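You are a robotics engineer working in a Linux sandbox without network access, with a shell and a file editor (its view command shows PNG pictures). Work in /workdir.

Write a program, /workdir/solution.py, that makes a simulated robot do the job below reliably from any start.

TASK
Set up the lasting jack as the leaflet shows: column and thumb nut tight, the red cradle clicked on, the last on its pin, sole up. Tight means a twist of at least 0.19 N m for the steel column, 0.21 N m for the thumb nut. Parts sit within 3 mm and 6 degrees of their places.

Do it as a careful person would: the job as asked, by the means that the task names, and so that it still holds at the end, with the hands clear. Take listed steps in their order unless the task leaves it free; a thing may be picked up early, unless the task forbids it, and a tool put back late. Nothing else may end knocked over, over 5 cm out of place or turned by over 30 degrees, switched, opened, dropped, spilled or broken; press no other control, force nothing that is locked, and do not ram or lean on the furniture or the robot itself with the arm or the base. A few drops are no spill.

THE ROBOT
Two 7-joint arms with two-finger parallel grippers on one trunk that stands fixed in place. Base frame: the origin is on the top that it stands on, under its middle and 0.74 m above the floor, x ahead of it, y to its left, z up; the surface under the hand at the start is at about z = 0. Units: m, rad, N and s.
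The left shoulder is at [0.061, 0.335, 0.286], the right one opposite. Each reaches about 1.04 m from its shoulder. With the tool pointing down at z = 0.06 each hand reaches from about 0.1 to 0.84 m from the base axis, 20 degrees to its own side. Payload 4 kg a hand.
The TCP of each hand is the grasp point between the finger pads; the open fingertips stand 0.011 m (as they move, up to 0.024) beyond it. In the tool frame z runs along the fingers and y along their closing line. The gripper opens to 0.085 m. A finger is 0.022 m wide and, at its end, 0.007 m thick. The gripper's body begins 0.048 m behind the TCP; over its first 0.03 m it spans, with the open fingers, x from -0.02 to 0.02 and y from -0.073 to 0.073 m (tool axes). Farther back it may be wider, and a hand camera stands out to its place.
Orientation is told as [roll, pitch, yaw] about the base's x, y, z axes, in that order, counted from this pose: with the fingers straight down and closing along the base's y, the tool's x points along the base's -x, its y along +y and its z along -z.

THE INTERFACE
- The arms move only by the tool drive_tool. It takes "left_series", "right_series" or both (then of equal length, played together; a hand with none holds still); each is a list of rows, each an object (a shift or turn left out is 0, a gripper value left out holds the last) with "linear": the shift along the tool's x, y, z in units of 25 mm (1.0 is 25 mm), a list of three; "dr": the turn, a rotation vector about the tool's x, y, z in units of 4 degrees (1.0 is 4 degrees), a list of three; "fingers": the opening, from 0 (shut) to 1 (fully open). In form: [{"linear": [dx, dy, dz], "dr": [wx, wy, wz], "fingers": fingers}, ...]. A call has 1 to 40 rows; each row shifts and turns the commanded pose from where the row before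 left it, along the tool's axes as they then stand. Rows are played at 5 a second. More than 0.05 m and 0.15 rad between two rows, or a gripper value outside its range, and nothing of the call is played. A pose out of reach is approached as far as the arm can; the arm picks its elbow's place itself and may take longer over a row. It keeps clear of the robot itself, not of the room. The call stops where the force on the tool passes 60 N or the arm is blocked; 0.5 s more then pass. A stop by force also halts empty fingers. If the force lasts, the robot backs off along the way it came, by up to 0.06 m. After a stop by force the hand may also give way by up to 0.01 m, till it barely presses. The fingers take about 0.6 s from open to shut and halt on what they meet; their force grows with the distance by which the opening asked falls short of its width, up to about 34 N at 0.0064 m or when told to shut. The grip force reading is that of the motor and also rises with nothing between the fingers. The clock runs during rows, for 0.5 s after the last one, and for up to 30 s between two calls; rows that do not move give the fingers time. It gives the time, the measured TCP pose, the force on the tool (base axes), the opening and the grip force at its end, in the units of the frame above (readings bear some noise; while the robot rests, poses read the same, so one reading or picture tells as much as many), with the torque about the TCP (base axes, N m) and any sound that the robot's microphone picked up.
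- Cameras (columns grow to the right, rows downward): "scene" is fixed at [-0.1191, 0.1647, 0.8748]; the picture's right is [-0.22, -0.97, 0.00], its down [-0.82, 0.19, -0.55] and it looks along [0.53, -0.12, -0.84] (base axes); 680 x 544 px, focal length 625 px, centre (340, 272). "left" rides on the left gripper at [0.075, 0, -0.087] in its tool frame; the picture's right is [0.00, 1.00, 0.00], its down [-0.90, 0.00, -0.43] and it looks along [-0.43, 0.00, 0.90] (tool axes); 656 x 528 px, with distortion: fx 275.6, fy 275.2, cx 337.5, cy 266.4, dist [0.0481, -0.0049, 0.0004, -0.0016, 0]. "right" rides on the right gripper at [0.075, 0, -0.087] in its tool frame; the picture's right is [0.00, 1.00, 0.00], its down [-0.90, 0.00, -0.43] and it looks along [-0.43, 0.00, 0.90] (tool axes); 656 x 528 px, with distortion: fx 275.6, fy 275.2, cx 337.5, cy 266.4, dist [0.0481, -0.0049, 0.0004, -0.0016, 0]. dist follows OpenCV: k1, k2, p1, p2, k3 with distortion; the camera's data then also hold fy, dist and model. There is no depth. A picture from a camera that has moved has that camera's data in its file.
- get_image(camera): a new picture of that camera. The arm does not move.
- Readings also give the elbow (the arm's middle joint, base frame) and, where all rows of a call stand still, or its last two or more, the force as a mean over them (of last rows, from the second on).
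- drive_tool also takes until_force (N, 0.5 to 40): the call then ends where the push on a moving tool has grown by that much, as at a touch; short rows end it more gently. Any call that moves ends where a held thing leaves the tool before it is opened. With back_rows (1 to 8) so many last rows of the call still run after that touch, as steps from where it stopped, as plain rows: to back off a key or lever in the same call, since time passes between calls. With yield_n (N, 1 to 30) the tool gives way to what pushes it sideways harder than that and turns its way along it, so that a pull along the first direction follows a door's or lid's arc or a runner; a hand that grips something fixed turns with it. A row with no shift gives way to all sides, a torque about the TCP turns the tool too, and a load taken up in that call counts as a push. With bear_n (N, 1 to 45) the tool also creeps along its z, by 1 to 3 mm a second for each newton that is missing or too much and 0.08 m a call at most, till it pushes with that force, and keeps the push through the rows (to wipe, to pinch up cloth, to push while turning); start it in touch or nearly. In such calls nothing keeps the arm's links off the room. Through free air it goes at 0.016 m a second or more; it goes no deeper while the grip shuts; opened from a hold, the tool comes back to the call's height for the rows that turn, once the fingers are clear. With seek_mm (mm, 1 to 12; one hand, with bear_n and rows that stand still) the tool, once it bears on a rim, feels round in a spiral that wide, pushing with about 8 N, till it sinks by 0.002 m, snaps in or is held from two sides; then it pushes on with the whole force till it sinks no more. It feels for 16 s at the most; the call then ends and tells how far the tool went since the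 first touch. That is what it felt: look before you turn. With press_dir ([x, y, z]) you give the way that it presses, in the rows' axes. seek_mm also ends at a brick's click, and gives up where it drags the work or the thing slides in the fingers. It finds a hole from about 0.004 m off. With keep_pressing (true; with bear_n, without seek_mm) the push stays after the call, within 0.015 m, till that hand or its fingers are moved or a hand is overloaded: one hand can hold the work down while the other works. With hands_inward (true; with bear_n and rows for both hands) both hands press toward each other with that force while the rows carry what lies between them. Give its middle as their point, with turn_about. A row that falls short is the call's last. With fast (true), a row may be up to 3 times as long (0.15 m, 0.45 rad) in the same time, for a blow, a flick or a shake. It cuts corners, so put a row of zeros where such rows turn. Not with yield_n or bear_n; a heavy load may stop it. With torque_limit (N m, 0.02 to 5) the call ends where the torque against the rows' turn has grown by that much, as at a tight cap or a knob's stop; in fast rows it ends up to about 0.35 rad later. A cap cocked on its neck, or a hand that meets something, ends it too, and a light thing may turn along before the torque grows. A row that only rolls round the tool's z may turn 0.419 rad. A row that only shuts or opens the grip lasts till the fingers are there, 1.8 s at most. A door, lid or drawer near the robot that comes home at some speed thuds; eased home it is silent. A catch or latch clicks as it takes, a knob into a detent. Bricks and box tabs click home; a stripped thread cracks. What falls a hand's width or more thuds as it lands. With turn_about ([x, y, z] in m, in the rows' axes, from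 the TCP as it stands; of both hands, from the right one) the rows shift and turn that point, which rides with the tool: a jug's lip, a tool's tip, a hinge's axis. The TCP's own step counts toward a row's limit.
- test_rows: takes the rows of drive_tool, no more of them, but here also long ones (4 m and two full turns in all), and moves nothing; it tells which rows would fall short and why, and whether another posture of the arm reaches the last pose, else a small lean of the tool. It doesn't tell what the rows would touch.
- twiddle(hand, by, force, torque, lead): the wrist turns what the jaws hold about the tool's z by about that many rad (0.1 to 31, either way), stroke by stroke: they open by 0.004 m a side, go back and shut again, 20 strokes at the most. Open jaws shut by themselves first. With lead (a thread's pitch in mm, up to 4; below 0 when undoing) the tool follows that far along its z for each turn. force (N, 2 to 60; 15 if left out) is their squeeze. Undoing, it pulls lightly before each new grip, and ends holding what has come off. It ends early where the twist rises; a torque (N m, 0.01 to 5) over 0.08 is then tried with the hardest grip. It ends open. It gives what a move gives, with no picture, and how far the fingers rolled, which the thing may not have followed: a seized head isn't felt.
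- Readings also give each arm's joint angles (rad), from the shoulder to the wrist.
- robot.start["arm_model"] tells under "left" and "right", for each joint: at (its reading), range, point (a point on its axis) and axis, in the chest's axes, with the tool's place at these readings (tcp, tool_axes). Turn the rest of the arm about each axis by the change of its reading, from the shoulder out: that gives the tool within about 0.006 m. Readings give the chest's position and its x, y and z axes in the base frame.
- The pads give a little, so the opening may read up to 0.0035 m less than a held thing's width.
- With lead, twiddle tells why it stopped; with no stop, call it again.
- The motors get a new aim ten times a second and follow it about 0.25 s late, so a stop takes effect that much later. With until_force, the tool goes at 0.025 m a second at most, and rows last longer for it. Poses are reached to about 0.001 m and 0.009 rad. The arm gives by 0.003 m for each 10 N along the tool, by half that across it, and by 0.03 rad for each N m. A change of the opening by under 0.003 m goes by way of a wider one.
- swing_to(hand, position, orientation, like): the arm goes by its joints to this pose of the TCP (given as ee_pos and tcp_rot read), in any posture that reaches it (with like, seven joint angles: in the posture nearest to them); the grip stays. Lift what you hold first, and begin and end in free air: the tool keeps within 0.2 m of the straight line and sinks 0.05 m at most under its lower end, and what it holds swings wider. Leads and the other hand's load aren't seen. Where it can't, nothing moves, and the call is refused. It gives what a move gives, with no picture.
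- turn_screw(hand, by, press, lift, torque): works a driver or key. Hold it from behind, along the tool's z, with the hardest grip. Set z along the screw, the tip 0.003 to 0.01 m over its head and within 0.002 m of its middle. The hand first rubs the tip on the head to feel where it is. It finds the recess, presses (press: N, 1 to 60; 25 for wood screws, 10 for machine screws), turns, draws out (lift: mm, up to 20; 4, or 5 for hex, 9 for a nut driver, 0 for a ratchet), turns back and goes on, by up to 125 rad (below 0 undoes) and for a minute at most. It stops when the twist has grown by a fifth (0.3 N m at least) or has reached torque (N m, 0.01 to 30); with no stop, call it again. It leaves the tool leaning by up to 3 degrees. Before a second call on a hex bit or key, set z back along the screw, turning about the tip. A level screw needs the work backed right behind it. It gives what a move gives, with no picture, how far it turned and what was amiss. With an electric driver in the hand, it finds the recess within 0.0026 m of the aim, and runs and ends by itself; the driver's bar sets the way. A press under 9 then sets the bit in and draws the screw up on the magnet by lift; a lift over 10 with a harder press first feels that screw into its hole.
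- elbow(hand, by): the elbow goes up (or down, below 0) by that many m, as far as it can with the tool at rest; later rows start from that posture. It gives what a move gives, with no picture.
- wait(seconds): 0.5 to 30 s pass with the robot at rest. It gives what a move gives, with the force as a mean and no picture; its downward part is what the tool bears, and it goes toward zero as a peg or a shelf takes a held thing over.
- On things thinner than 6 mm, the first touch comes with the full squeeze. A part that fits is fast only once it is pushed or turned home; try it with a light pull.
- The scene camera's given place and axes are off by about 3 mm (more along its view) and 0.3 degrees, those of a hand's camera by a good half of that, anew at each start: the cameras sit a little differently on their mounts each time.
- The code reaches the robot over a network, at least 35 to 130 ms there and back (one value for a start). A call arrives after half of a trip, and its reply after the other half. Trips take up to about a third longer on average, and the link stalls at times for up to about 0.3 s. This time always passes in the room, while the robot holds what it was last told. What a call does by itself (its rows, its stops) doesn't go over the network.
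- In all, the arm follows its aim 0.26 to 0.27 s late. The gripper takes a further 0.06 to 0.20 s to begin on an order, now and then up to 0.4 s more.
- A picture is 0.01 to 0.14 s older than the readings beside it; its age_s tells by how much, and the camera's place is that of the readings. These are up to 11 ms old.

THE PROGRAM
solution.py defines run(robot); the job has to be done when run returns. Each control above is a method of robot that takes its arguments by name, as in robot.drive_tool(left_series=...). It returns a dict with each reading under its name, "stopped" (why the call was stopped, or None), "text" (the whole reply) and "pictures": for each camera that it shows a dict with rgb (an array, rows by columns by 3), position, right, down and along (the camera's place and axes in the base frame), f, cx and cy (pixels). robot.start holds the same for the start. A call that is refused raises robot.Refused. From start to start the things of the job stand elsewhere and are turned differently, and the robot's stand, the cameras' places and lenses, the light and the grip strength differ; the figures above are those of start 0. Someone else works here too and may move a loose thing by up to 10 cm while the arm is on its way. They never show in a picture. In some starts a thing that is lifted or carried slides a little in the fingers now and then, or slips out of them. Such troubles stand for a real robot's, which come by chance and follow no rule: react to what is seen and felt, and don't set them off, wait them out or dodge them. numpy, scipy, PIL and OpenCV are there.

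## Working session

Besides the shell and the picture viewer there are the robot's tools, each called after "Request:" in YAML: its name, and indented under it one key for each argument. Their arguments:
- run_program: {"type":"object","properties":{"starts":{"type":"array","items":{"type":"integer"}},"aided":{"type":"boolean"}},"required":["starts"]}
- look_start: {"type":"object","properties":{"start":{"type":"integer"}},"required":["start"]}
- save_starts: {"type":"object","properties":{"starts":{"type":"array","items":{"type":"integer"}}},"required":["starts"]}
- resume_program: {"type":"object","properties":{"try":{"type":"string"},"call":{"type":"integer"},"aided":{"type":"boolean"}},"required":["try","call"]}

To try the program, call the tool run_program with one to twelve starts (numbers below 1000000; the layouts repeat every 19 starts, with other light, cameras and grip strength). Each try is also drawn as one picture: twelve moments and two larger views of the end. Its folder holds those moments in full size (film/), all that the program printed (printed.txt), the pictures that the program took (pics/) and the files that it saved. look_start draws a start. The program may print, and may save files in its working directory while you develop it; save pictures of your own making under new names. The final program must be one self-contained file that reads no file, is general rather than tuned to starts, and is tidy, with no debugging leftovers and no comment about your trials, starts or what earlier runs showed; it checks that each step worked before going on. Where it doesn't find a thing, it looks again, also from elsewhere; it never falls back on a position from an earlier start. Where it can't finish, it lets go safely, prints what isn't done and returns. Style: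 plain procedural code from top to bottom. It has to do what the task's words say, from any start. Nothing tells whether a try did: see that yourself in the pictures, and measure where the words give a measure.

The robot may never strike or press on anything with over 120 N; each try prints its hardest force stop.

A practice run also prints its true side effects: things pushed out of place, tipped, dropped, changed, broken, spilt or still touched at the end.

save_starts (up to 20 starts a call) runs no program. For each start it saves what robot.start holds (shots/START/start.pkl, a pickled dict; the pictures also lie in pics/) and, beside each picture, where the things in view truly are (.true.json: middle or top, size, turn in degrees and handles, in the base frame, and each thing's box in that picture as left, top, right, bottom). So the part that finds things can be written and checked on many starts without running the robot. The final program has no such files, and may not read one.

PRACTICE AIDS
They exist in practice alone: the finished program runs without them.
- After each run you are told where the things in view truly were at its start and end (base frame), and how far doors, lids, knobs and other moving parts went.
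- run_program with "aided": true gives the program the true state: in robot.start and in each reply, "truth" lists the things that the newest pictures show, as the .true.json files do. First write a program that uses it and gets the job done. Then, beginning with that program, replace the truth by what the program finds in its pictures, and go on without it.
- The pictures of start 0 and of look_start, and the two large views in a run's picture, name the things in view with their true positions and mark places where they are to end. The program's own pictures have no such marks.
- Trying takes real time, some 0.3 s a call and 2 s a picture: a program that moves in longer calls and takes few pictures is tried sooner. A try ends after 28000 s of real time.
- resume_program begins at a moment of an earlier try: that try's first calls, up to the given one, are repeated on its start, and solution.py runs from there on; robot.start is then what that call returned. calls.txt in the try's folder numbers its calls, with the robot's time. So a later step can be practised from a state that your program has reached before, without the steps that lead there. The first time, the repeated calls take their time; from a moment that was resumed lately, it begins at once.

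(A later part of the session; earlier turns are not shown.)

```bash
cd /workdir; cat src/a_base.py src/b_arm.py
```

```text
"""Sets up the lasting jack: column, pin, slide, spacer, nut, cradle, last.

Lengths are in m, except in the drawings of the parts (mm). Poses are 4 x 4
matrices. A grasp is the pose of the tool in the frame of the part it holds.
"""
from functools import lru_cache
from itertools import islice, product

import cv2
import numpy as np
from scipy.spatial import ConvexHull
from scipy.spatial.transform import Rotation

HANDS = ("left", "right")
OTHER = {"left": "right", "right": "left"}
SIDE = {"left": 1, "right": -1}
OPEN = 0.085
UP = np.array([0.0, 0.0, 1.0])
RANDOM = np.random.default_rng(0)

LINK = {}   # the robot
READ = {}   # its newest readings
ARM = {}    # the kinematics of each arm
MOUNT = {}  # each camera's deviation from its given place
ROOM = {}   # the bench's outline, the wall, the colour of the wood
WHERE = {}  # the pose of each thing that lies or is fitted somewhere
HELD = {}   # for each hand that holds a part: its name, the grasp and its width
MISSING = {}  # parts that are to be searched for, with the place to begin at
DONE = []   # the parts that are fitted and checked
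HEARD = []  # the sounds picked up while working on the present part
SETBACKS = []  # what went wrong with the present part


class Trouble(Exception):
    """A step did not work out; the text says why."""


# ---------------------------------------------------------------- poses

def pose(position=(0, 0, 0), turn=(0, 0, 0)):
    """A pose from a position and a rotation vector or matrix."""
    T = np.eye(4)
    T[:3, :3] = turn if np.ndim(turn) == 2 else cv2.Rodrigues(np.array(turn, float))[0]
    T[:3, 3] = position
    return T


def spin(angle):
    return pose(turn=(0, 0, angle))


def inverse(T):
    return pose(-T[:3, 3] @ T[:3, :3], T[:3, :3].T)


def apply(T, points):
    return np.asarray(points) @ T[:3, :3].T + T[:3, 3]


def unit(v):
    return v / (np.linalg.norm(v, axis=-1, keepdims=True) + 1e-12)


def squared_up(R):
    u, _, vt = np.linalg.svd(R)
    return u @ vt


def turn_between(A, B):
    """The rotation vector from pose A to pose B, in A's axes."""
    return Rotation.from_matrix(A[:3, :3].T @ B[:3, :3]).as_rotvec()


def gap(A, B):
    return np.linalg.norm(A[:3, 3] - B[:3, 3])


def raised(T, height):
    return pose((0, 0, height)) @ T


def backed(T, distance):
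    return T @ pose((0, 0, -distance))


def pointing(position, along, closing):
    """A tool pose from the way the fingers point and the line they close on."""
    return pose(position, np.column_stack([np.cross(closing, along), closing, along]))


DOWN = pose(turn=np.diag([-1.0, 1.0, -1.0]))


# ---------------------------------------------------------------- the things

def lathe(profile, at=(0, 0), sides=24):
    a = np.arange(sides) * 2 * np.pi / sides
    return np.array([np.c_[at[0] + r * np.cos(a), at[1] + r * np.sin(a), np.full(sides, z)]
                     for r, z in profile])


def block(x0, x1, y0, y1, z0, z1):
    return np.array([[(x0, y0, z), (x1, y0, z), (x1, y1, z), (x0, y1, z)] for z in (z0, z1)], float)


def rounded_slab(half_x, half_y, radius, height):
    a = np.concatenate([np.linspace(0, np.pi / 2, 5) + k * np.pi / 2 for k in range(4)])
    corner = np.repeat([(1, 1), (-1, 1), (-1, -1), (1, -1)], 5, 0) * (half_x - radius, half_y - radius)
    outline = corner + radius * np.c_[np.cos(a), np.sin(a)]
    return np.array([np.c_[outline, np.full(20, z)] for z in (0, height)])


def last_body():
    # Cross sections from heel to toe: x, middle y, sole z, top z, four half widths going up.
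    sections = [
        (-77.3, 0.5, 3.8, 22.0, 4.7, 4.0, 3.0, 2.0), (-74, 1.0, 0.7, 44.3, 14.9, 10.5, 6.1, 2.3),
        (-69, 1.0, 0.3, 61.8, 20.5, 15.7, 8.5, 3.9), (-61, 1.0, 0.3, 66.0, 25.8, 20.0, 10.5, 7.7),
        (-45, 0.4, 0.3, 66.0, 26.8, 20.2, 12.4, 8.7), (-20, 0.0, 0.3, 66.0, 25.8, 20.3, 12.0, 7.0),
        (-8, 0.0, 0.3, 60.4, 26.6, 20.4, 13.4, 6.3), (6, 0.1, 0.0, 48.5, 28.9, 24.0, 14.5, 5.7),
        (20, 0.5, 0.0, 37.6, 31.5, 27.7, 16.7, 5.3), (36, 0.8, 0.0, 31.2, 33.2, 31.3, 18.4, 5.6),
        (52, 1.6, 0.0, 26.5, 30.6, 29.4, 17.8, 5.7), (64, 1.8, 0.6, 24.0, 25.6, 24.5, 15.8, 4.8),
        (72, 2.3, 2.3, 20.6, 17.5, 17.5, 12.2, 4.2), (77.4, 2.3, 7.9, 15.1, 6.3, 5.7, 2.4, 2.2)]
    rings = []
    for x, y, sole, top, w0, w1, w2, w3 in sections:
        height = top - sole
        welt = min(7, 0.3 * height)
        half = np.array([(0.85 * w0, 0), (0.97 * w0, 0.35 * welt), (w0, welt),
                         (w1, welt + 0.45 * (height - welt)), (w2, welt + 0.85 * (height - welt)), (w3, height)])
        rings.append(np.c_[np.full(12, x), np.vstack([half, half[::-1] * (-1, 1)]) + (y, sole)])
    return np.array(rings)


def cradle_body():
    stations = [(-29, 22), (-27, 22), (-20, 16), (20, 16), (27, 22), (29, 22)]
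    return np.array([[(-11, y, 0), (-11, y, z), (11, y, z), (11, y, 0)] for y, z in stations], float)


def leaflet_body():
    return np.array([[(x, -96, 0), (x, 96, 0), (x, 55, 265)] for x in (-210, 210)], float)


def bore(radius, at, z):
    """The mouth of a hole, drawn as a thin disc."""
    return lathe([(radius, z), (radius, z + 0.05)], at, 16)


def make_model(colour, solids, round_=False, smooth=False):
    """A mesh of stacked rings, with samples of its edges and of its skin."""
    vertices, faces, boxes, count = [], [], [], 0
    for rings in solids:
        m, n = rings.shape[:2]
        i = np.arange(n)
        j = (i + 1) % n
        for a in count + n * np.arange(m - 1):
            faces += [np.c_[a + i, a + j, a + n + j], np.c_[a + i, a + n + j, a + n + i]]
        end = count + m * n
        faces += [np.c_[count + j, count + i, np.full(n, end)], np.c_[end - n + i, end - n + j, np.full(n, end + 1)]]
        v = np.vstack([rings.reshape(-1, 3), rings[0].mean(0), rings[-1].mean(0)]) / 1000
        vertices.append(v)
        boxes.append((pose((v.max(0) + v.min(0)) / 2), np.ptp(v, axis=0) / 2))
        count = end + 2
    V, F = np.vstack(vertices), np.vstack(faces)
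    corners = V[F]
    cross = np.cross(corners[:, 1] - corners[:, 0], corners[:, 2] - corners[:, 0])
    normals, areas = unit(cross), np.linalg.norm(cross, axis=1) / 2
    size = np.ptp(V, axis=0).max()

    owner = {(f[k], f[(k + 1) % 3]): i for i, f in enumerate(F) for k in range(3)}
    edges = []
    for (a, b), f in owner.items():
        g = owner[b, a]
        if a < b and normals[f] @ normals[g] < 0.99999:
            n = max(1, round(np.linalg.norm(V[a] - V[b]) / (0.0012 + size / 50)))
            edges += [(*(V[a] + (V[b] - V[a]) * (k + 0.5) / n), *unit(V[b] - V[a]), f, g) for k in range(n)]
    edges = np.array(edges)
    pair = edges[:, 6:].astype(int)
    crease = ((normals[pair[:, 0]] * normals[pair[:, 1]]).sum(1) < 0.88) & (not smooth)

    n = int(np.clip(areas.sum() / 0.004 ** 2, 200, 2000))
    on_face = RANDOM.choice(len(F), n, p=areas / areas.sum())
    skin = (corners[on_face] * RANDOM.dirichlet((1, 1, 1), n)[:, :, None]).sum(1)
    cloud = np.vstack([edges[:, :3], skin])
    cloud = cloud[np.unique(np.round(cloud / 0.003), axis=0, return_index=True)[1]]
    volumes = np.linalg.det(corners)
    return dict(colour=colour, round=round_, size=size, vertices=V, corners=corners, normals=normals, boxes=boxes,
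                edge=edges[:, :3], tangent=edges[:, 3:6], pair=pair, crease=crease, skin=skin, on_face=on_face,
                cloud=cloud, centre=volumes @ corners.sum(1) / 4 / volumes.sum())


PLATE_TOP = 0.016
SHORT_STUD, LONG_STUD, POST = -75.0, 88.0, 21.5
LAST_HOLE = (-41.6, 1.2, 66.0)
MODEL = {
    "plate": make_model("blue", [
        rounded_slab(124.8, 49.9, 12, 15.8), block(13, 103, 15.6, 23, 16, 20.3), block(13, 103, -23, -15.6, 16, 20.3),
        lathe([(6, 16), (6, 27), (5, 28)], (SHORT_STUD, 0), 12), lathe([(4, 16), (4, 44), (3, 45)], (LONG_STUD, 0), 12)]
        + [bore(4.7, (x, y), 16.85) for x in (-110, 110) for y in (-38, 38)]),
    "leaflet": make_model("paper", [leaflet_body()]),
    "holder": make_model("pine", [block(-30, 30, -30, 30, 0, 16), block(-7, 7, -7, 7, 16, 16.05)]),
    "column": make_model("steel", [lathe([(16, 0), (16, 51), (16.3, 52), (16.3, 75), (6, 75), (6, 55)])], True),
    "pin": make_model("brass", [lathe([(5.7, 0), (5.7, 20), (12.5, 20), (12.5, 28), (4.7, 28), (4.7, 50.5),
                                       (3.2, 52)])], True),
    "slide": make_model("steel", [block(-50, 50, -15, 15, 0, 10), block(-44, -26, -9, 9, 10, 104.5),
                                  block(-40, -30, -5, 5, 104.5, 113), bore(4.5, (31.5, 0), 10)]),
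    "spacer": make_model("black", [lathe([(4.4, 4.4), (4.4, 0), (12.9, 0), (12.9, 9), (4.4, 9), (4.4, 4.6)])], True),
    "nut": make_model("brass", [lathe([(4.3, 8.9), (4.3, 0), (10, 0), (10, 6), (15.7, 6), (15.7, 18), (4.3, 18),
                                       (4.3, 9.1)])], True),
    "cradle": make_model("red", [cradle_body()]),
    "last": make_model("green", [last_body(), bore(5.5, LAST_HOLE[:2], 66.05)], smooth=True),
}

ORDER = ("column", "pin", "slide", "spacer", "nut", "cradle", "last")


def in_plate(x, y, z, turn=(0, 0, 0)):
    return pose(np.array([x, y, z]) / 1000, turn)


# Each part's place on the plate, and how far above that it first meets what it goes onto.
SEAT = {"column": in_plate(SHORT_STUD, 0, 16), "pin": in_plate(SHORT_STUD, 0, 71),
        "slide": in_plate(POST + 35, 0, 16), "spacer": in_plate(LONG_STUD, 0, 26), "nut": in_plate(LONG_STUD, 0, 35),
        "cradle": in_plate(POST, 0, 120.5),
        "last": in_plate(SHORT_STUD - LAST_HOLE[0], LAST_HOLE[1], 99 + LAST_HOLE[2], (np.pi, 0, 0))}
ENTRY = {"column": 0.012, "pin": 0.020, "slide": 0.029, "spacer": 0.019, "nut": 0.010, "cradle": 0.0085, "last": 0.024}
# For the threaded parts: how far they screw down, their pitch, and the twist that counts as tight.
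THREAD = {"column": (0.007, 0.00175, 0.19), "nut": (0.007, 0.00125, 0.21)}


def seat(name):
    return WHERE["plate"] @ SEAT[name]


def symmetries(name):
    turns = 24 if MODEL[name]["round"] else 2 if name == "cradle" else 1
    return [spin(2 * np.pi * k / turns) for k in range(turns)]


def centre(name, T):
    return apply(T, MODEL[name]["centre"])


# ---------------------------------------------------------------- kinematics

PARKED = np.array([0, -0.3, 0, 1.3, 0, 1.1, 0])  # the posture in which an idle arm is out of the way


def learn_arms(start):
    chest = np.array(start["chest position"])
    for hand in HANDS:
        given = start["arm_model"][hand]
        arm = ARM[hand] = dict(at=np.array(given["at"]), range=np.array(given["range"]),
                               points=np.array(given["point"]) + chest, axes=unit(np.array(given["axis"])),
                               tool=pose(given["tcp"] + chest, squared_up(np.transpose(given["tool_axes"]))))
        T, points, axes = forward(hand, np.zeros(7))
        arm.update(signs=np.sign(axes.sum(1)), shoulder=points[1], upright=T[:3, :3],
                   lengths=np.diff([points[1, 2], points[3, 2], points[5, 2], T[2, 3]]))


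def forward(hand, q):
    """The tool's pose at these joint angles, and each joint's point and axis."""
    arm = ARM[hand]
    R, shift = np.eye(3), np.zeros(3)
    points, axes = np.zeros((7, 3)), np.zeros((7, 3))
    for i in range(7):
        points[i], axes[i] = R @ arm["points"][i] + shift, R @ arm["axes"][i]
        R = R @ cv2.Rodrigues(arm["axes"][i] * (q[i] - arm["at"][i]))[0]
        shift = points[i] - R @ arm["points"][i]
    return pose(shift, R) @ arm["tool"], points, axes


def follow(hand, q, goal):
    """The posture that the arm takes when it is driven from q to a pose close by."""
    for _ in range(3):
        T, points, axes = forward(hand, q)
        error = np.r_[goal[:3, 3] - T[:3, 3], cv2.Rodrigues(goal[:3, :3] @ T[:3, :3].T)[0].ravel()]
        J = np.r_[np.cross(axes, T[:3, 3] - points).T, axes.T]
        q = q + J.T @ np.linalg.solve(J @ J.T + 1e-5 * np.eye(6), error)
    return q


def within_range(hand, q, spare=0.06):
    low, high = ARM[hand]["range"].T
    return bool(np.all(q > low + spare) and np.all(q < high - spare) and q[3] > 0.3)


def zyz(R, sign):
    return [np.arctan2(sign * R[1, 2], sign * R[0, 2]), sign * np.arccos(np.clip(R[2, 2], -1, 1)),
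            np.arctan2(sign * R[2, 1], -sign * R[2, 0])]


def postures(hand, goal, swivels=(0.0, 0.3, -0.3, 0.65, -0.65)):
    """Yields elbow-up postures that reach the pose, the most natural first."""
    arm = ARM[hand]
    upper, fore, reach = arm["lengths"]
    wrist = goal[:3, 3] - reach * goal[:3, 2] - arm["shoulder"]
    span = np.linalg.norm(wrist)
    if not 0.25 < span < upper + fore - 0.008:
        return
    way = wrist / span
    along = (upper ** 2 - fore ** 2 + span ** 2) / (2 * span)
    top = unit(UP - way * way[2]) * np.sqrt(upper ** 2 - along ** 2)
    for swivel in swivels:
        elbow = along * way + top * np.cos(swivel) + np.cross(way, top) * np.sin(swivel) * SIDE[hand]
        z, f = elbow / upper, (wrist - elbow) / fore
        y = unit(np.cross(z, f))
        shoulder = min((zyz(np.column_stack([np.cross(y, z), y, z]), s) for s in (1, -1)), key=lambda a: abs(a[2]))
        rest = np.array([np.cross(y, f), y, f]) @ goal[:3, :3] @ arm["upright"].T
        q = np.r_[shoulder, np.arccos(z @ f), zyz(rest, 1)] * arm["signs"]
        if within_range(hand, q):
            q = follow(hand, q, goal)
            if within_range(hand, q):
                yield q


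# ---------------------------------------------------------------- clearance

def fingertip(width):
    """How far the fingertips stand beyond the TCP at this opening."""
    return 0.024 - 0.057 + np.sqrt(0.057 ** 2 - (width / 2 - 0.005) ** 2)


@lru_cache
def hand_boxes(width):
    """The hand as boxes in the tool frame: pose, half sizes and padding of each."""
    y, z = width / 2, fingertip(width)
    bars = [((y + 0.004, z), (y + 0.004, z - 0.012), 0.011, 0.004, 0.0),
            ((y + 0.0075, z - 0.010), (y + 0.0075, z - 0.042), 0.011, 0.0075, 0.0),
            ((y + 0.004, z - 0.047), (y + 0.032, z - 0.047), 0.018, 0.007, 0.001),
            ((y + 0.026, z - 0.048), (0.062, -0.078), 0.018, 0.007, 0.002),
            ((y + 0.010, z - 0.046), (0.016, -0.084), 0.018, 0.005, 0.001)]
    boxes = []
    for a, b, half_x, thick, padding in bars:
        for side in (1, -1):
            a3, b3 = np.array([0, side * a[0], a[1]]), np.array([0, side * b[0], b[1]])
            along = unit(b3 - a3)
            boxes.append((pointing((a3 + b3) / 2, along, np.array([0, along[2], -along[1]])),
                          (half_x, thick, np.linalg.norm(b3 - a3) / 2), padding))
    return boxes + [(pose(middle), half, padding) for middle, half, padding in [
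        ((0, 0, -0.075), (0.019, 0.030, 0.026), 0.001), ((0, 0, -0.088), (0.018, 0.066, 0.012), 0.003),
        ((0.021, 0, -0.099), (0.077, 0.018, 0.019), 0.004), ((0.050, 0, -0.150), (0.033, 0.047, 0.014), 0.004),
        ((0, 0, -0.205), (0, 0, 0.090), 0.046)]]


def part_boxes(name, grasp):
    return [(inverse(grasp) @ T, half, 0.0) for T, half in MODEL[name]["boxes"]]


def pack(boxes):
    return tuple(np.array(column, float) for column in zip(*boxes))


def beads(a, b, radius, step=0.03):
    """A rod as a row of balls (x, y, z, radius)."""
    line = np.linspace(a, b, int(np.linalg.norm(np.subtract(a, b)) / step) + 2)
    return np.c_[line, np.full(len(line), radius)]


def as_balls(points, radius=0.0):
    return np.c_[points, np.full(len(points), radius)]


def stand_balls():
    """The pole with its bracket and the feet of the arms."""
    rods = [beads((0, 0, 0), (0, 0, 0.035), 0.048, 0.01), beads((0, 0, 0.09), (-0.16, 0, 0.72), 0.02, 0.02),
            beads((-0.16, 0, 0.72), (-0.16, 0, 0.85), 0.022), beads((-0.17, 0, 0.88), (-0.11, 0, 0.88), 0.075)]
    rods += [beads((-0.105, y, 0.088), (0.06, y, 0.088), 0.014, 0.01) for y in (-0.017, 0, 0.017)]
    for hand in HANDS:
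        x, y, z = ARM[hand]["shoulder"]
        rods += [beads((x, y, 0), (x, y, 0.17), 0.05, 0.02), beads((x, y, 0.2), (x, y, z), 0.062),
                 beads((x - 0.022, y, 0), (x - 0.022, y, 0.1), 0.042, 0.02)]
    return np.vstack(rods)


def limb_balls(points):
    elbow = points[3]
    return np.vstack([beads(0.6 * points[1] + 0.4 * elbow, elbow, 0.06), beads(elbow, points[5], 0.055)])


def hand_balls(T, width):
    balls = []
    for box, half, padding in hand_boxes(width):
        grid = np.meshgrid(*[np.linspace(-h, h, int(np.ceil(h / 0.006)) + 1) for h in half])
        balls.append(as_balls(apply(T @ box, np.reshape(grid, (3, -1)).T), padding))
    return np.vstack(balls)


def arm_balls(hand, q, width):
    """A whole arm with its hand, as an obstacle."""
    T, points, _ = forward(hand, q)
    return np.vstack([limb_balls(points), beads(points[1], points[3], 0.06), hand_balls(T, width)])


def standing_things(without=()):
    """The robot's stand and all that is known to be on the bench, as balls."""
    return np.vstack([stand_balls()] + [as_balls(apply(T, MODEL[name]["cloud"]), 0.009 if name == "leaflet" else 0.0005)
                                        for name, T in WHERE.items() if name not in without])


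def obstacles(hand, without=(), other_arm=None):
    """Everything that this hand must keep clear of, as balls; the other arm as it stands or as given."""
    other = OTHER[hand]
    balls = [standing_things(without),
             arm_balls(other, joints(other), opening(other)) if other_arm is None else other_arm]
    if other in HELD and HELD[other]["name"] not in without:
        balls.append(as_balls(apply(held_pose(other), MODEL[HELD[other]["name"]]["cloud"])))
    return np.asfortranarray(np.vstack(balls))


def box_gap(T, packed, balls):
    """The least distance, up to 0.04, between boxes that ride on the pose T and the balls."""
    frames, halves, paddings = packed
    local = T[:3, :3].T @ balls.T[:3] - (T[:3, 3] @ T[:3, :3])[:, None]
    extent = np.einsum("bij,bj->bi", np.abs(frames[:, :3, :3]), halves) + paddings[:, None]
    low, high = (frames[:, :3, 3] - extent).min(0), (frames[:, :3, 3] + extent).max(0)
    near = np.maximum(low[:, None] - local, local - high[:, None]).max(0) - balls[:, 3] < 0.04
    if not near.any():
        return 0.04
    inside = frames[:, :3, :3].transpose(0, 2, 1) @ (local[:, near] - frames[:, :3, 3:])
    beyond = np.abs(inside) - halves[:, :, None]
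    distance = np.sqrt((np.maximum(beyond, 0) ** 2).sum(1)) + np.minimum(beyond.max(1), 0)
    return min(0.04, (distance - paddings[:, None] - balls[near, 3]).min())


def lowest_point(T, packed, plane):
    """How far the boxes stay in front of a plane."""
    frames, halves, paddings = packed
    world = T @ frames
    height = world[:, :3, 3] @ plane[:3] + plane[3]
    return (height - (np.abs(plane[:3] @ world[:, :3, :3]) * halves).sum(1) - paddings).min()


def arm_gap(hand, q, packed, balls):
    """The least distance from the hand or its arm to anything else."""
    T, points, _ = forward(hand, q)
    shoulder = beads(points[1], 0.3 * points[1] + 0.7 * points[3], 0.055)
    least = min(box_gap(T, packed, balls), box_gap(T, packed, shoulder),
                *(lowest_point(T, packed, plane) for plane in ROOM["planes"]))
    for a, b, radius in ((0.6 * points[1] + 0.4 * points[3], points[3], 0.06), (points[3], points[5], 0.055)):
        high = balls[balls[:, 2] + balls[:, 3] > min(a[2], b[2]) - radius - 0.04].T
        offsets = high[:3] - a[:, None]
        offsets -= np.outer(b - a, np.clip((b - a) @ offsets / ((b - a) @ (b - a)), 0, 1))
        distance = np.sqrt((offsets ** 2).sum(0)) - high[3]
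        ends = ROOM["planes"] @ np.array([[*a, 1], [*b, 1]]).T
        least = min(least, distance.min(initial=1) - radius, ends.min() - radius)
    return least


def carried_boxes(hand):
    load = part_boxes(HELD[hand]["name"], HELD[hand]["grasp"]) if hand in HELD else []
    return pack(hand_boxes(opening(hand)) + load)


def between(A, B, step, turn_step):
    """Evenly spaced poses after A, up to and with B."""
    turn = turn_between(A, B)
    n = int(max(1, np.ceil(gap(A, B) / step), np.ceil(np.linalg.norm(turn) / turn_step)))
    return [pose(A[:3, 3] + (B[:3, 3] - A[:3, 3]) * s, (A @ pose(turn=turn * s))[:3, :3])
            for s in np.arange(1, n + 1) / n]


def drivable(hand, q, goals, packed, balls, margin):
    """The posture after straight moves through the goals, or None if they can't be made."""
    for goal in goals:
        for T in between(forward(hand, q)[0], goal, 0.02, 0.2):
            q = follow(hand, q, T)
            if not within_range(hand, q, 0.03) or gap(forward(hand, q)[0], T) > 0.002:
                return None
            if arm_gap(hand, q, packed, balls) < margin:
                return None
    return q


def sweep(a, b):
    """About how far the hand moves between two postures."""
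    return np.abs(b - a) @ (0.5, 0.6, 0.4, 0.5, 0.25, 0.3, 0.12)


def route(hand, start, goal, packed, balls):
    """Postures that lead from start to goal with room to spare, or None."""
    ends = [(forward(hand, q)[0], arm_gap(hand, q, packed, balls) - 0.002) for q in (start, goal)]

    def roomy(q):
        T = forward(hand, q)[0]
        return arm_gap(hand, q, packed, balls) >= min([0.02] + [room + 0.12 * gap(T, end) for end, room in ends])

    def free(a, b):
        n = int(sweep(a, b) / 0.025) + 2
        return all(roomy(a + (b - a) * i / n) for i in sorted(range(1, n + 1), key=lambda i: i % 4))

    def over(q, height):
        T = forward(hand, q)[0]
        for _ in range(int(max(0, height - T[2, 3]) / 0.02)):
            T = raised(T, 0.02)
            higher = follow(hand, q, T)
            if not within_range(hand, higher):
                break
            q = higher
        return q

    def straightened(path):
        k = next((k for k in range(len(path) - 1, 1, -1) if free(path[0], path[k])), 1)
        return [path[k]] + (straightened(path[k:]) if k < len(path) - 1 else [])

    if free(start, goal):
        return [goal]
    for height in (0.13, 0.2, 0.28, 0.38):
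        a, b = over(start, height), over(goal, height)
        if free(a, b) and free(start, a) and free(goal, b):
            return [a, b, goal]
    # Failing that, paths branch out at random from both ends until two of them can be joined.
    trees = [[[q]] + [[q, up] for up in (over(q, 0.2), over(q, 0.3)) if free(q, up)] for q in (start, goal)]
    for attempt in range(3000):
        growing, others = trees[attempt % 2], trees[1 - attempt % 2]
        aim = (start + goal + PARKED) / 3 + RANDOM.normal(size=7) * (0.9, 0.5, 0.5, 0.5, 0.7, 0.6, 1.5)
        path = min(growing, key=lambda p: sweep(p[-1], aim))
        q = path[-1] + (aim - path[-1]) * min(1, RANDOM.uniform(0.03, 0.3) / sweep(path[-1], aim))
        place = forward(hand, q)[0][:3, 3]
        if within_range(hand, q) and (hand not in HELD or on_bench(place) and place[2] < 0.5) and free(path[-1], q):
            growing.append(path + [q])
            partner = min(others, key=lambda p: sweep(p[-1], q))
            if free(q, partner[-1]):
                return straightened((path + [q] + partner[::-1])[::-1 if attempt % 2 else 1])
    return None


# ---------------------------------------------------------------- moving

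def call(control, **arguments):
    try:
        reply = getattr(LINK["robot"], control)(**arguments)
    except LINK["robot"].Refused as refusal:
        raise Trouble(f"{control} was refused: {refusal}") from refusal
    READ.update(reply)
    HEARD.extend(reply["heard"].split(", ") if reply.get("heard") else [])
    return reply


def tool(hand):
    return pose(READ[hand + "_ee_pos"], Rotation.from_euler("xyz", READ[hand + "_tcp_rot"]).as_matrix()) @ DOWN


def joints(hand):
    return np.array(READ[hand + "_joint angles"])


def opening(hand):
    return float(np.clip(READ[hand + "_grip_width"], 0, OPEN))


def held_pose(hand):
    return tool(hand) @ inverse(HELD[hand]["grasp"])


def rows_between(A, B, step=0.03, turn_step=0.13):
    rows = []
    for T in between(A, B, step, turn_step):
        rows.append({"linear": (apply(inverse(A), T[:3, 3]) / 0.025).tolist(),
                     "dr": (turn_between(A, T) / np.radians(4)).tolist()})
        A = T
    return rows


def drive(hand, rows, **options):
    return call("drive_tool", **{hand + "_series": rows}, **options)


def glide(hand, goal, step=0.02, **options):
    """A straight move; tells why it stopped short, if it did."""
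    return drive(hand, rows_between(tool(hand), goal, max(step, gap(tool(hand), goal) / 36)) + [{}] * 3,
                 **options)["stopped"]


def settle(hand, goal, tolerance=0.0004):
    """Brings the tool to the pose as exactly as the arm allows; tells whether nothing was in its way."""
    for _ in range(5):
        stopped = glide(hand, goal, until_force=6)
        check_hold(hand)
        error = apply(inverse(goal), tool(hand)[:3, 3]) * (1, 1, 0.4)
        if stopped or np.linalg.norm(error) < tolerance and np.linalg.norm(turn_between(tool(hand), goal)) < 0.008:
            break
    return gap(tool(hand), goal) < 0.003


def set_fingers(hand, width):
    drive(hand, [{"fingers": float(np.clip(width / OPEN, 0, 1))}, {}, {}])


def check_hold(hand):
    """Notices a part that has left the fingers."""
    if hand in HELD and opening(hand) < 0.55 * HELD[hand]["width"]:
        name, where = HELD[hand]["name"], held_pose(hand)
        del HELD[hand]
        MISSING[name] = where[:3, 3] * (1, 1, 0)
        raise Trouble(f"the {name} slipped out of the fingers")


def swing(hand, goal, hop_size=1.0):
    """Goes to a posture along the straight line between the joint angles."""
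    start = joints(hand)
    hops = int(np.ceil((np.abs(goal - start) / (0.8, 0.6, 0.8, 0.7, 1.0, 0.9, 2.6)).max() / hop_size))
    for hop in range(1, hops + 1):
        q = start + (goal - start) * hop / hops
        T = forward(hand, q)[0]
        try:
            stopped = call("swing_to", hand=hand, position=T[:3, 3].tolist(), like=q.tolist(),
                           orientation=Rotation.from_matrix((T @ DOWN)[:3, :3]).as_euler("xyz").tolist())["stopped"]
        except Trouble:
            if hop_size < 0.2:
                raise
            swing(hand, goal, hop_size / 2.5)
            return
        check_hold(hand)
        if stopped:
            raise Trouble(f"the {hand} arm was stopped on its way: {stopped}")


def travel(hand, goal):
    """Takes the arm to a posture, round whatever is in between."""
    stops = route(hand, joints(hand), goal, carried_boxes(hand), obstacles(hand))
    if stops is None:
        raise Trouble(f"there is no free way for the {hand} arm")
    for q in stops:
        if np.abs(q - joints(hand)).max() > 0.04:
            swing(hand, q)


def park(hand):
    if np.abs(joints(hand) - PARKED).max() > 0.15:
        travel(hand, PARKED)
```

```bash
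cd /workdir; cat src/e_plan.py
```

```text
# ---------------------------------------------------------------- planning grasps

# Where a part can be gripped (mm): the point between the pads, the axis they close along (None: any
# across a round part), its width there, how far the fingertips go past the point, and a cost.
# Grips that cost less than 1 also serve for fitting the part.
GRIPS = {
    "column": [((0, 0, 60), None, 33, 13, 0), ((0, 0, 40), None, 32, 12, 1), ((0, 0, 27), None, 32, 12, 1),
               ((0, 0, 37.5), 2, 75, 12, 3)],
    "pin": [((0, 0, 41), None, 9.4, 10.5, 0), ((0, 0, 8), None, 11.4, 6, 1), ((0, 0, 24), None, 25, 5, 1.5),
            ((0, 0, 26), 2, 52, 7, 3)],
    "slide": [((-35, 0, 92), 0, 18, 12, 0), ((-35, 0, 92), 1, 18, 12, 0.9), ((-35, 0, 45), 1, 18, 8, 1.5),
              ((-35, 0, 45), 0, 18, 8, 1.5), ((-5, 0, 5), 1, 30, 4, 2), ((-5, 0, 5), 2, 10, 10, 2)],
    "spacer": [((0, 0, 4.5), None, 26, 3, 0), ((0, 0, 4.5), 2, 9, 8, 3)],
    "nut": [((0, 0, 12), None, 32, 7, 0), ((0, 0, 9), 2, 18, 8, 3)],
    "cradle": [((0, 0, 9), 0, 22, 7, 0), ((0, 0, 11), 1, 58, 7, 0.9), ((0, 23, 10), 0, 22, 5, 2),
               ((0, -23, 10), 0, 22, 5, 2), ((0, 0, 8), 2, 16, 8, 2)],
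    "last": [((-16, 0, 9), 1, 55, 9, 0), ((-44, 0.4, 9), 1, 54, 9, 0.3), ((36, 0.8, 9), 1, 66, 8, 2),
             ((-30, 0, 33), 2, 66, 12, 1), ((-52, 0, 33), 2, 66, 12, 1), ((46, 1.4, 15), 2, 31, 12, 2)],
}
TILTS = ((0, 0.1, -0.1, 0.2, -0.2), (0.35, -0.35), (0.5, -0.5, 0.65, -0.65), (0.8, -0.8), (1.0, -1.0), (1.2, -1.2))
HOVER = 0.09  # how far back from a part the hand waits and looks
PLAY = 0.014  # how much wider than a part the fingers stand beside it


def grips(name, T, tilts=(0,)):
    """Ways to take the part as it lies at T, with the tool tilted by these angles from upright."""
    found, floor = [], apply(T, MODEL[name]["vertices"])[:, 2].min()
    for point, axis, width, past, cost in GRIPS[name]:
        point, width = apply(T, np.array(point) / 1000), width / 1000
        lever = np.linalg.norm((point - centre(name, T))[:2])
        if axis is not None:
            lines = [T[:3, axis], -T[:3, axis]]
        elif abs(T[2, 2]) > 0.95:
            lines = [(T @ turn)[:3, 1] for turn in symmetries(name)]
        else:
            lines = [side * unit(np.cross(T[:3, 2], UP)) for side in (1, -1)]
        for line, tilt in product(lines, tilts):
            if abs(line[2]) > 0.6:
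                continue
            along = pose(turn=tilt * line)[:3, :3] @ unit(line * line[2] - UP)
            if tilt == 0 and abs(along @ T[:3, 2]) > 0.9:
                along = T[:3, 2] * np.sign(along @ T[:3, 2])
            lowest = point[2] - 0.011 * abs(np.cross(line, along)[2]) - (width / 2 + 0.015) * abs(line[2])
            deepest = min(past / 1000, (lowest - floor - 0.0025) / -along[2])
            for reach, extra in ((deepest, 0), (deepest - 0.005, 1.5)):
                if reach > (0.0015 if extra else -0.005 * abs(tilt)):
                    grasp = inverse(T) @ pointing(point + along * (reach - fingertip(width)), along, line)
                    found.append(dict(name=name, grasp=grasp, width=width, play=PLAY, fits=cost < 1,
                                      cost=cost + extra + 0.8 * (tilt != 0) + 2 * abs(tilt) + 40 * lever))
    return found


def variants(grip, T):
    """The grip, and for tight places the same with less play and off to either side along the pads."""
    aside = unit(np.cross((T @ grip["grasp"])[:3, 1], UP)) @ T[:3, :3]
    narrow = dict(grip, play=PLAY / 2, cost=grip["cost"] + 1)
    return [grip, narrow] + [dict(narrow, grasp=pose(shift * aside) @ grip["grasp"], fits=False)
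                             for shift in (0.006, -0.006)]


def spread_for(grip):
    return min(OPEN, grip["width"] + grip["play"])


def spread_hand(grip):
    return pack(hand_boxes(spread_for(grip)))


def reach_in(hand, goal, grip, balls, then=()):
    """A posture from which the hand can go straight in to this pose and on, or None."""
    for back in (HOVER, HOVER + 0.05, HOVER - 0.03):
        for q in islice(postures(hand, backed(goal, back)), 3):
            if (arm_gap(hand, q, pack(hand_boxes(OPEN)), balls) > 0.012
                    and drivable(hand, q, [goal, *then], spread_hand(grip), balls, 0.0015) is not None):
                return q
    return None


def chance():
    """A random cost that grows with the setbacks, so that other ways get tried."""
    return RANDOM.random() * max(0, len(SETBACKS) - 1)


def effort(hand, q):
    """How awkward a posture is to take."""
    cramped = np.maximum(0, np.abs(q) - (ARM[hand]["range"][:, 1] - 0.25)).sum()
    return (0.25 * np.abs(q - joints(hand)) @ (1, 1, 1, 1, 0.5, 0.5, 0.3) + 0.3 * abs(q[2]) + 3 * cramped
            + 0.4 * chance())


def picks(name, T, suits, count, levels=TILTS):
    """Yields ways to lift the part from T with a grip that suits: hand, grip and the posture to begin in."""
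    own = as_balls(apply(T, MODEL[name]["cloud"]))
    balls = {hand: obstacles(hand, (name,), parked_arm(OTHER[hand])) for hand in HANDS}
    for tilts in levels:
        rated = []
        for plain in grips(name, T, tilts):
            for grip in variants(plain, T):
                goal = T @ grip["grasp"]
                room = box_gap(goal, spread_hand(grip), balls["left"])
                if room > 0.0015 and box_gap(goal, pack(hand_boxes(grip["width"] + 0.004)), own) > 0:
                    rated += [(grip["cost"] + effort(hand, q) + 300 * max(0, 0.01 - room), hand, grip)
                              for hand in HANDS for q in islice(postures(hand, goal), 1)]
                if not -0.009 < room < 0.004:
                    break
        ways = ((hand, grip, reach_in(hand, T @ grip["grasp"], grip, balls[hand], [raised(T @ grip["grasp"], 0.04)]))
                for _, hand, grip in sorted(rated, key=lambda r: r[0]) if suits(hand, grip))
        yield from islice((way for way in islice(ways, 24) if way[2] is not None), count)


def remembering(test):
    """A test of a hand with a grip, made to remember its answers; turns of a round part make no difference."""
    known = {}

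    def remembered(hand, grip):
        rows = grip["grasp"][2:3] if MODEL[grip["name"]]["round"] else grip["grasp"][:3]
        key = (hand, grip["width"], grip["play"], grip["fits"], *np.round(rows * (1, 1, 1, 5), 2).ravel())
        if key not in known:
            known[key] = bool(test(hand, grip))
        return known[key]

    return remembered


def fitting(hand, grip):
    """How this hand can bring the part it holds so to its seat: the seat, a posture and the stroke for screwing."""
    name, grasp = grip["name"], grip["grasp"]
    if not grip["fits"] or (seat(name) @ grasp)[2, 2] > (-0.997 if name in THREAD else -0.88):
        return None
    balls = obstacles(hand, (name,), parked_arm(OTHER[hand]))
    seats = [seat(name) @ turn for turn in symmetries(name)]
    room = np.array([box_gap(T @ grasp, spread_hand(grip), balls) for T in seats])
    for steps in (8, 6, 5, 4, 3) if name in THREAD else (0,):
        stroke, rated = steps * np.pi / 12, []
        for k, T in enumerate(seats):
            least = room[np.arange(k - steps, k + 1)].min()
            if least > (0.004 if steps else 0.0015):
                rated += [(effort(hand, q) + 300 * max(0, 0.008 - least), k, q)
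                          for q in islice(postures(hand, raised(T, ENTRY[name] + 0.04) @ grasp), 2)]
        for _, k, q in sorted(rated, key=lambda r: r[0])[:12]:
            goal = seats[k] @ grasp
            moves = [goal, goal @ spin(stroke / 2), goal @ spin(stroke), backed(goal @ spin(stroke), HOVER)]
            if drivable(hand, q, moves, spread_hand(grip), balls, 0.0015) is not None:
                return seats[k], q, stroke
    return None


def takes_beside(grip, T):
    """The best grips for the part standing at T which the other hand can take while it is held with this grip."""
    giving = [hand_balls(backed(grip["grasp"], back), grip["width"] + PLAY * share)
              for back, share in ((0, 0), (0, 1), (0.015, 1), (0.04, 1))]

    def clear(take):
        shut = pack(hand_boxes(take["width"]))
        return (all(box_gap(backed(take["grasp"], back), spread_hand(take), giving[0]) > 0.003
                    for back in (0, 0.015, 0.04))
                and all(box_gap(take["grasp"], shut, balls) > 0.003 for balls in giving)
                and box_gap(backed(take["grasp"], HOVER), pack(hand_boxes(OPEN)), giving[0]) > 0.012)

    return [take for take in grips(grip["name"], T) if take["fits"] and clear(take)]


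def meeting(giver, grip, takes):
    """Where the other hand can take the part over with one of these grips: both postures and its grip, or None."""
    name, taker, grasp = grip["name"], OTHER[giver], grip["grasp"]
    around = {hand: obstacles(hand, (name,), np.empty((0, 4))) for hand in HANDS}
    loaded = pack(hand_boxes(grip["width"]) + part_boxes(name, grasp))
    giving, spread = hand_balls(grasp, grip["width"]), pack(hand_boxes(OPEN))
    takes = sorted(takes, key=lambda t: t["cost"] - 100 * box_gap(t["grasp"], pack(hand_boxes(t["width"])), giving))

    def waiting(hand, T):
        return [q for q in islice(postures(hand, backed(T, HOVER)), 1) if arm_gap(hand, q, spread, around[hand]) > 0.025]

    places = product((0.28, 0.37, 0.46), (0, 0.1, -0.1, 0.2, -0.2), (0.21, 0.3, 0.4, 0.5))
    for place in sorted(places, key=lambda p: abs(p[0] - 0.37) + abs(p[1]) + 2 * p[2]) if takes else []:
        rated = []
        for take, roll in product(takes[:3], (0.1, 0.8, -0.8, 1.4, -1.4, 3.0, 2.4, -2.4)):
            # The two tools come from the sides, and from ahead or above where they are not opposed.
            a, b = grasp[:3, 2], take["grasp"][:3, 2]
            across = unit(a - b)
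            common = unit(a + b) if a @ b > -0.98 else unit(np.cross(across, grasp[:3, 1]))
            wanted = np.array([0, -SIDE[giver], 0]), np.array([np.sin(roll), 0, -np.cos(roll)])
            T = pointing(place, *wanted) @ inverse(pointing(MODEL[name]["centre"], across, common))
            rated += [(take["cost"] + effort(giver, q) + effort(taker, other), T, q, take)
                      for q in waiting(giver, T @ grasp) for other in waiting(taker, T @ take["grasp"])]
        for _, T, q, take in sorted(rated, key=lambda r: r[0])[:4]:
            q = drivable(giver, q, [T @ grasp], loaded, obstacles(giver, (name,), parked_arm(taker)), 0.025)
            if q is not None:
                balls = obstacles(taker, (name,), arm_balls(giver, q, grip["width"]))
                q_take = reach_in(taker, T @ take["grasp"], take, balls)
                if q_take is not None:
                    return q, q_take, take
    return None


def free_spots(near, count):
    """Places on the bench with room for any part, the handiest first."""
    balls = standing_things()
    balls = balls[balls[:, 2] < 0.3]
    rated, spots = [], []
    for x, y in product(np.arange(0.19, 0.7, 0.03), np.arange(-0.6, 0.61, 0.03)):
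        spot = np.array([x, y, 0])
        room = (np.hypot(balls[:, 0] - x, balls[:, 1] - y) - balls[:, 3]).min()
        if room > 0.05 and on_bench(spot, 0.1):
            rated.append((0.3 * np.linalg.norm(spot - near * (1, 1, 0)) + np.hypot(x - 0.36, y)
                          - 4 * min(room, 0.11) + 0.15 * chance(), spot))
    for _, spot in sorted(rated, key=lambda r: r[0]):
        if len(spots) < count and all(np.linalg.norm(spot - other) > 0.07 for other in spots):
            spots.append(spot)
    return spots


def release_height(grip, rest):
    """How far above the bench the part, turned to rest in this way, has to be let go for the hand to stay clear."""
    return max(0.0, 0.002 - lowest_point(rest @ grip["grasp"], spread_hand(grip), ROOM["planes"][0]))


def can_rest(grip, rest, drop=0.0):
    return release_height(grip, rest) < max(drop, 0.008 if grip["name"] == "spacer" else 0.0005)


def putting(hand, grip, near, rest, useful=lambda T: True, spots=8, drop=0.0):
    """Where this hand can put down the part that it holds so: its pose and a posture, or None."""
    name, grasp = grip["name"], grip["grasp"]
    balls = obstacles(hand, (name,), parked_arm(OTHER[hand]))
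    loaded = pack(hand_boxes(spread_for(grip)) + part_boxes(name, grasp))
    for spot in free_spots(near, spots) if can_rest(grip, rest, drop) else []:
        rated = []
        for yaw in np.arange(12) * np.pi / 6:
            T = pose(spot + release_height(grip, rest) * UP) @ spin(yaw) @ pose(-centre(name, rest) * (1, 1, 0)) @ rest
            if box_gap(T @ grasp, loaded, balls) > 0.02:
                rated += [(effort(hand, q), T, q) for q in islice(postures(hand, raised(T, 0.04) @ grasp), 1)]
        for _, T, q in sorted(rated, key=lambda r: r[0])[:2]:
            moves = [T @ grasp, backed(T @ grasp, HOVER)]
            if drivable(hand, q, moves, spread_hand(grip), balls, 0.0015) is not None and useful(T):
                return T, q
    return None


def lowered(name, T):
    """The pose brought over the origin and down till the part touches the bench."""
    R = pose(turn=T[:3, :3])
    return raised(R, -apply(R, MODEL[name]["vertices"])[:, 2].min())


def nudging(name):
    """How shut fingers can push a part that no hand can take into the open: hand, posture and poses, or None."""
    T, shut = WHERE[name], pack(hand_boxes(0.0))
    cloud, middle, body = apply(T, MODEL[name]["cloud"]), centre(name, T), pack(part_boxes(name, np.eye(4)))
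    balls = {hand: obstacles(hand, (name,), parked_arm(OTHER[hand])) for hand in HANDS}
    rated = []
    for heading, aside in product(np.arange(16) * np.pi / 8, (0, 0.007, -0.007)):
        way, across = spin(heading)[:3, 0], spin(heading)[:3, 1]
        rooms = [box_gap(pose(far * way) @ T, body, balls["left"]) for far in (0, 0.02, 0.04, 0.06)]
        if min(rooms) < min(0, rooms[0]) - 0.004 or not on_bench(middle + 0.06 * way, 0.08):
            continue
        tip = middle + (((cloud - middle) @ way).min() - 0.017) * way + aside * across
        for R in ORIENTATIONS[:108]:
            tip[2] = cloud[:, 2].min() + 0.003 + 0.014 * np.hypot(*R[:2, 2])
            start = pose(tip) @ backed(R, fingertip(0.0))
            room = min(box_gap(pose(far * way) @ start, shut, balls["left"]) for far in (0, 0.035, 0.07))
            if room > 0.002 and box_gap(start, shut, as_balls(cloud)) > 0.002:
                cost = R[2, 2] * 3 + 40 * abs(aside) - 40 * rooms[-1] - 50 * min(room, 0.01) + 0.5 * RANDOM.random()
                rated.append((cost, [start, pose(0.07 * way) @ start, backed(pose(0.065 * way) @ start, HOVER)]))
    for (_, poses), hand in product(sorted(rated, key=lambda r: r[0])[:200], HANDS):
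        for q in islice(postures(hand, backed(poses[0], HOVER)), 2):
            if drivable(hand, q, poses, shut, balls[hand], 0.0015) is not None:
                return dict(hand=hand, q=q, nudge=poses)
    return None


def plan_for(name):
    """The simplest plan that gets the part on; where it is hemmed in, one that moves a neighbour or nudges it.

    A plan tells the hand, grip and posture with which a part is picked up; under "takes" the grips with
    one of which the other hand takes it over; and under "rest" how it is then put down for another go.
    """
    def fitting_takes(hand, grip):
        return [take for take in takes_beside(grip, seat(name)) if can_fit(OTHER[hand], take)]

    def standing_takes(_, grip):
        return takes_beside(grip, np.eye(4))

    can_fit = remembering(fitting)
    can_pass = remembering(lambda hand, grip: meeting(hand, grip, fitting_takes(hand, grip)))
    can_right = remembering(lambda hand, grip: meeting(hand, grip, standing_takes(hand, grip)))

    def straight(T):
        """Picking the part up so that it can be fitted as it is held."""
        for hand, grip, q in picks(name, T, can_fit, 1, TILTS[:2]):
            return dict(hand=hand, grip=grip, q=q)

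    def passing(T):
        """Passing it to the other hand, which takes it the way it is fitted."""
        for hand, grip, q in picks(name, T, can_pass, 1, TILTS[:3]):
            return dict(hand=hand, grip=grip, q=q, takes=fitting_takes(hand, grip))

    def moving(T):
        """Putting it down the right way up where it is easier to take."""
        useful = passing if name == "last" else straight
        for hand, grip, q in picks(name, T, lambda _, grip: can_rest(grip, np.eye(4)), 2):
            if putting(hand, grip, T[:3, 3], np.eye(4), useful):
                return dict(hand=hand, grip=grip, q=q, rest=np.eye(4), useful=useful)

    def righting(T):
        """Passing it to the other hand, which puts it down the right way up."""
        for hand, grip, q in picks(name, T, can_right, 1, TILTS[:3]) if T[2, 2] < 0.9 else []:
            return dict(hand=hand, grip=grip, q=q, takes=standing_takes(hand, grip), rest=np.eye(4))

    def clearing(T, part=name):
        """Putting a part down in the open as it lay."""
        for hand, grip, q in picks(part, T, lambda *_: True, 3):
            if putting(hand, grip, T[:3, 3], lowered(part, T)):
                return dict(hand=hand, grip=grip, q=q, rest=lowered(part, T))

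    turning = (passing, moving) if name == "last" else (moving, passing)
    for make in (straight, *turning, righting, clearing):
        plan = make(WHERE[name])
        if plan:
            return plan
    distances = {other: np.linalg.norm(centre(other, WHERE[other]) - centre(name, WHERE[name])) - MODEL[other]["size"] / 2
                 for other in ORDER if other in WHERE and other not in DONE and other != name}
    for other in sorted(distances, key=distances.get):
        plan = distances[other] < 0.11 and clearing(WHERE[other], other)
        if plan:
            return plan
    plan = nudging(name)
    if plan is None:
        lose(name)
        raise Trouble(f"no hand can take the {name} as it lies")
    return plan
```

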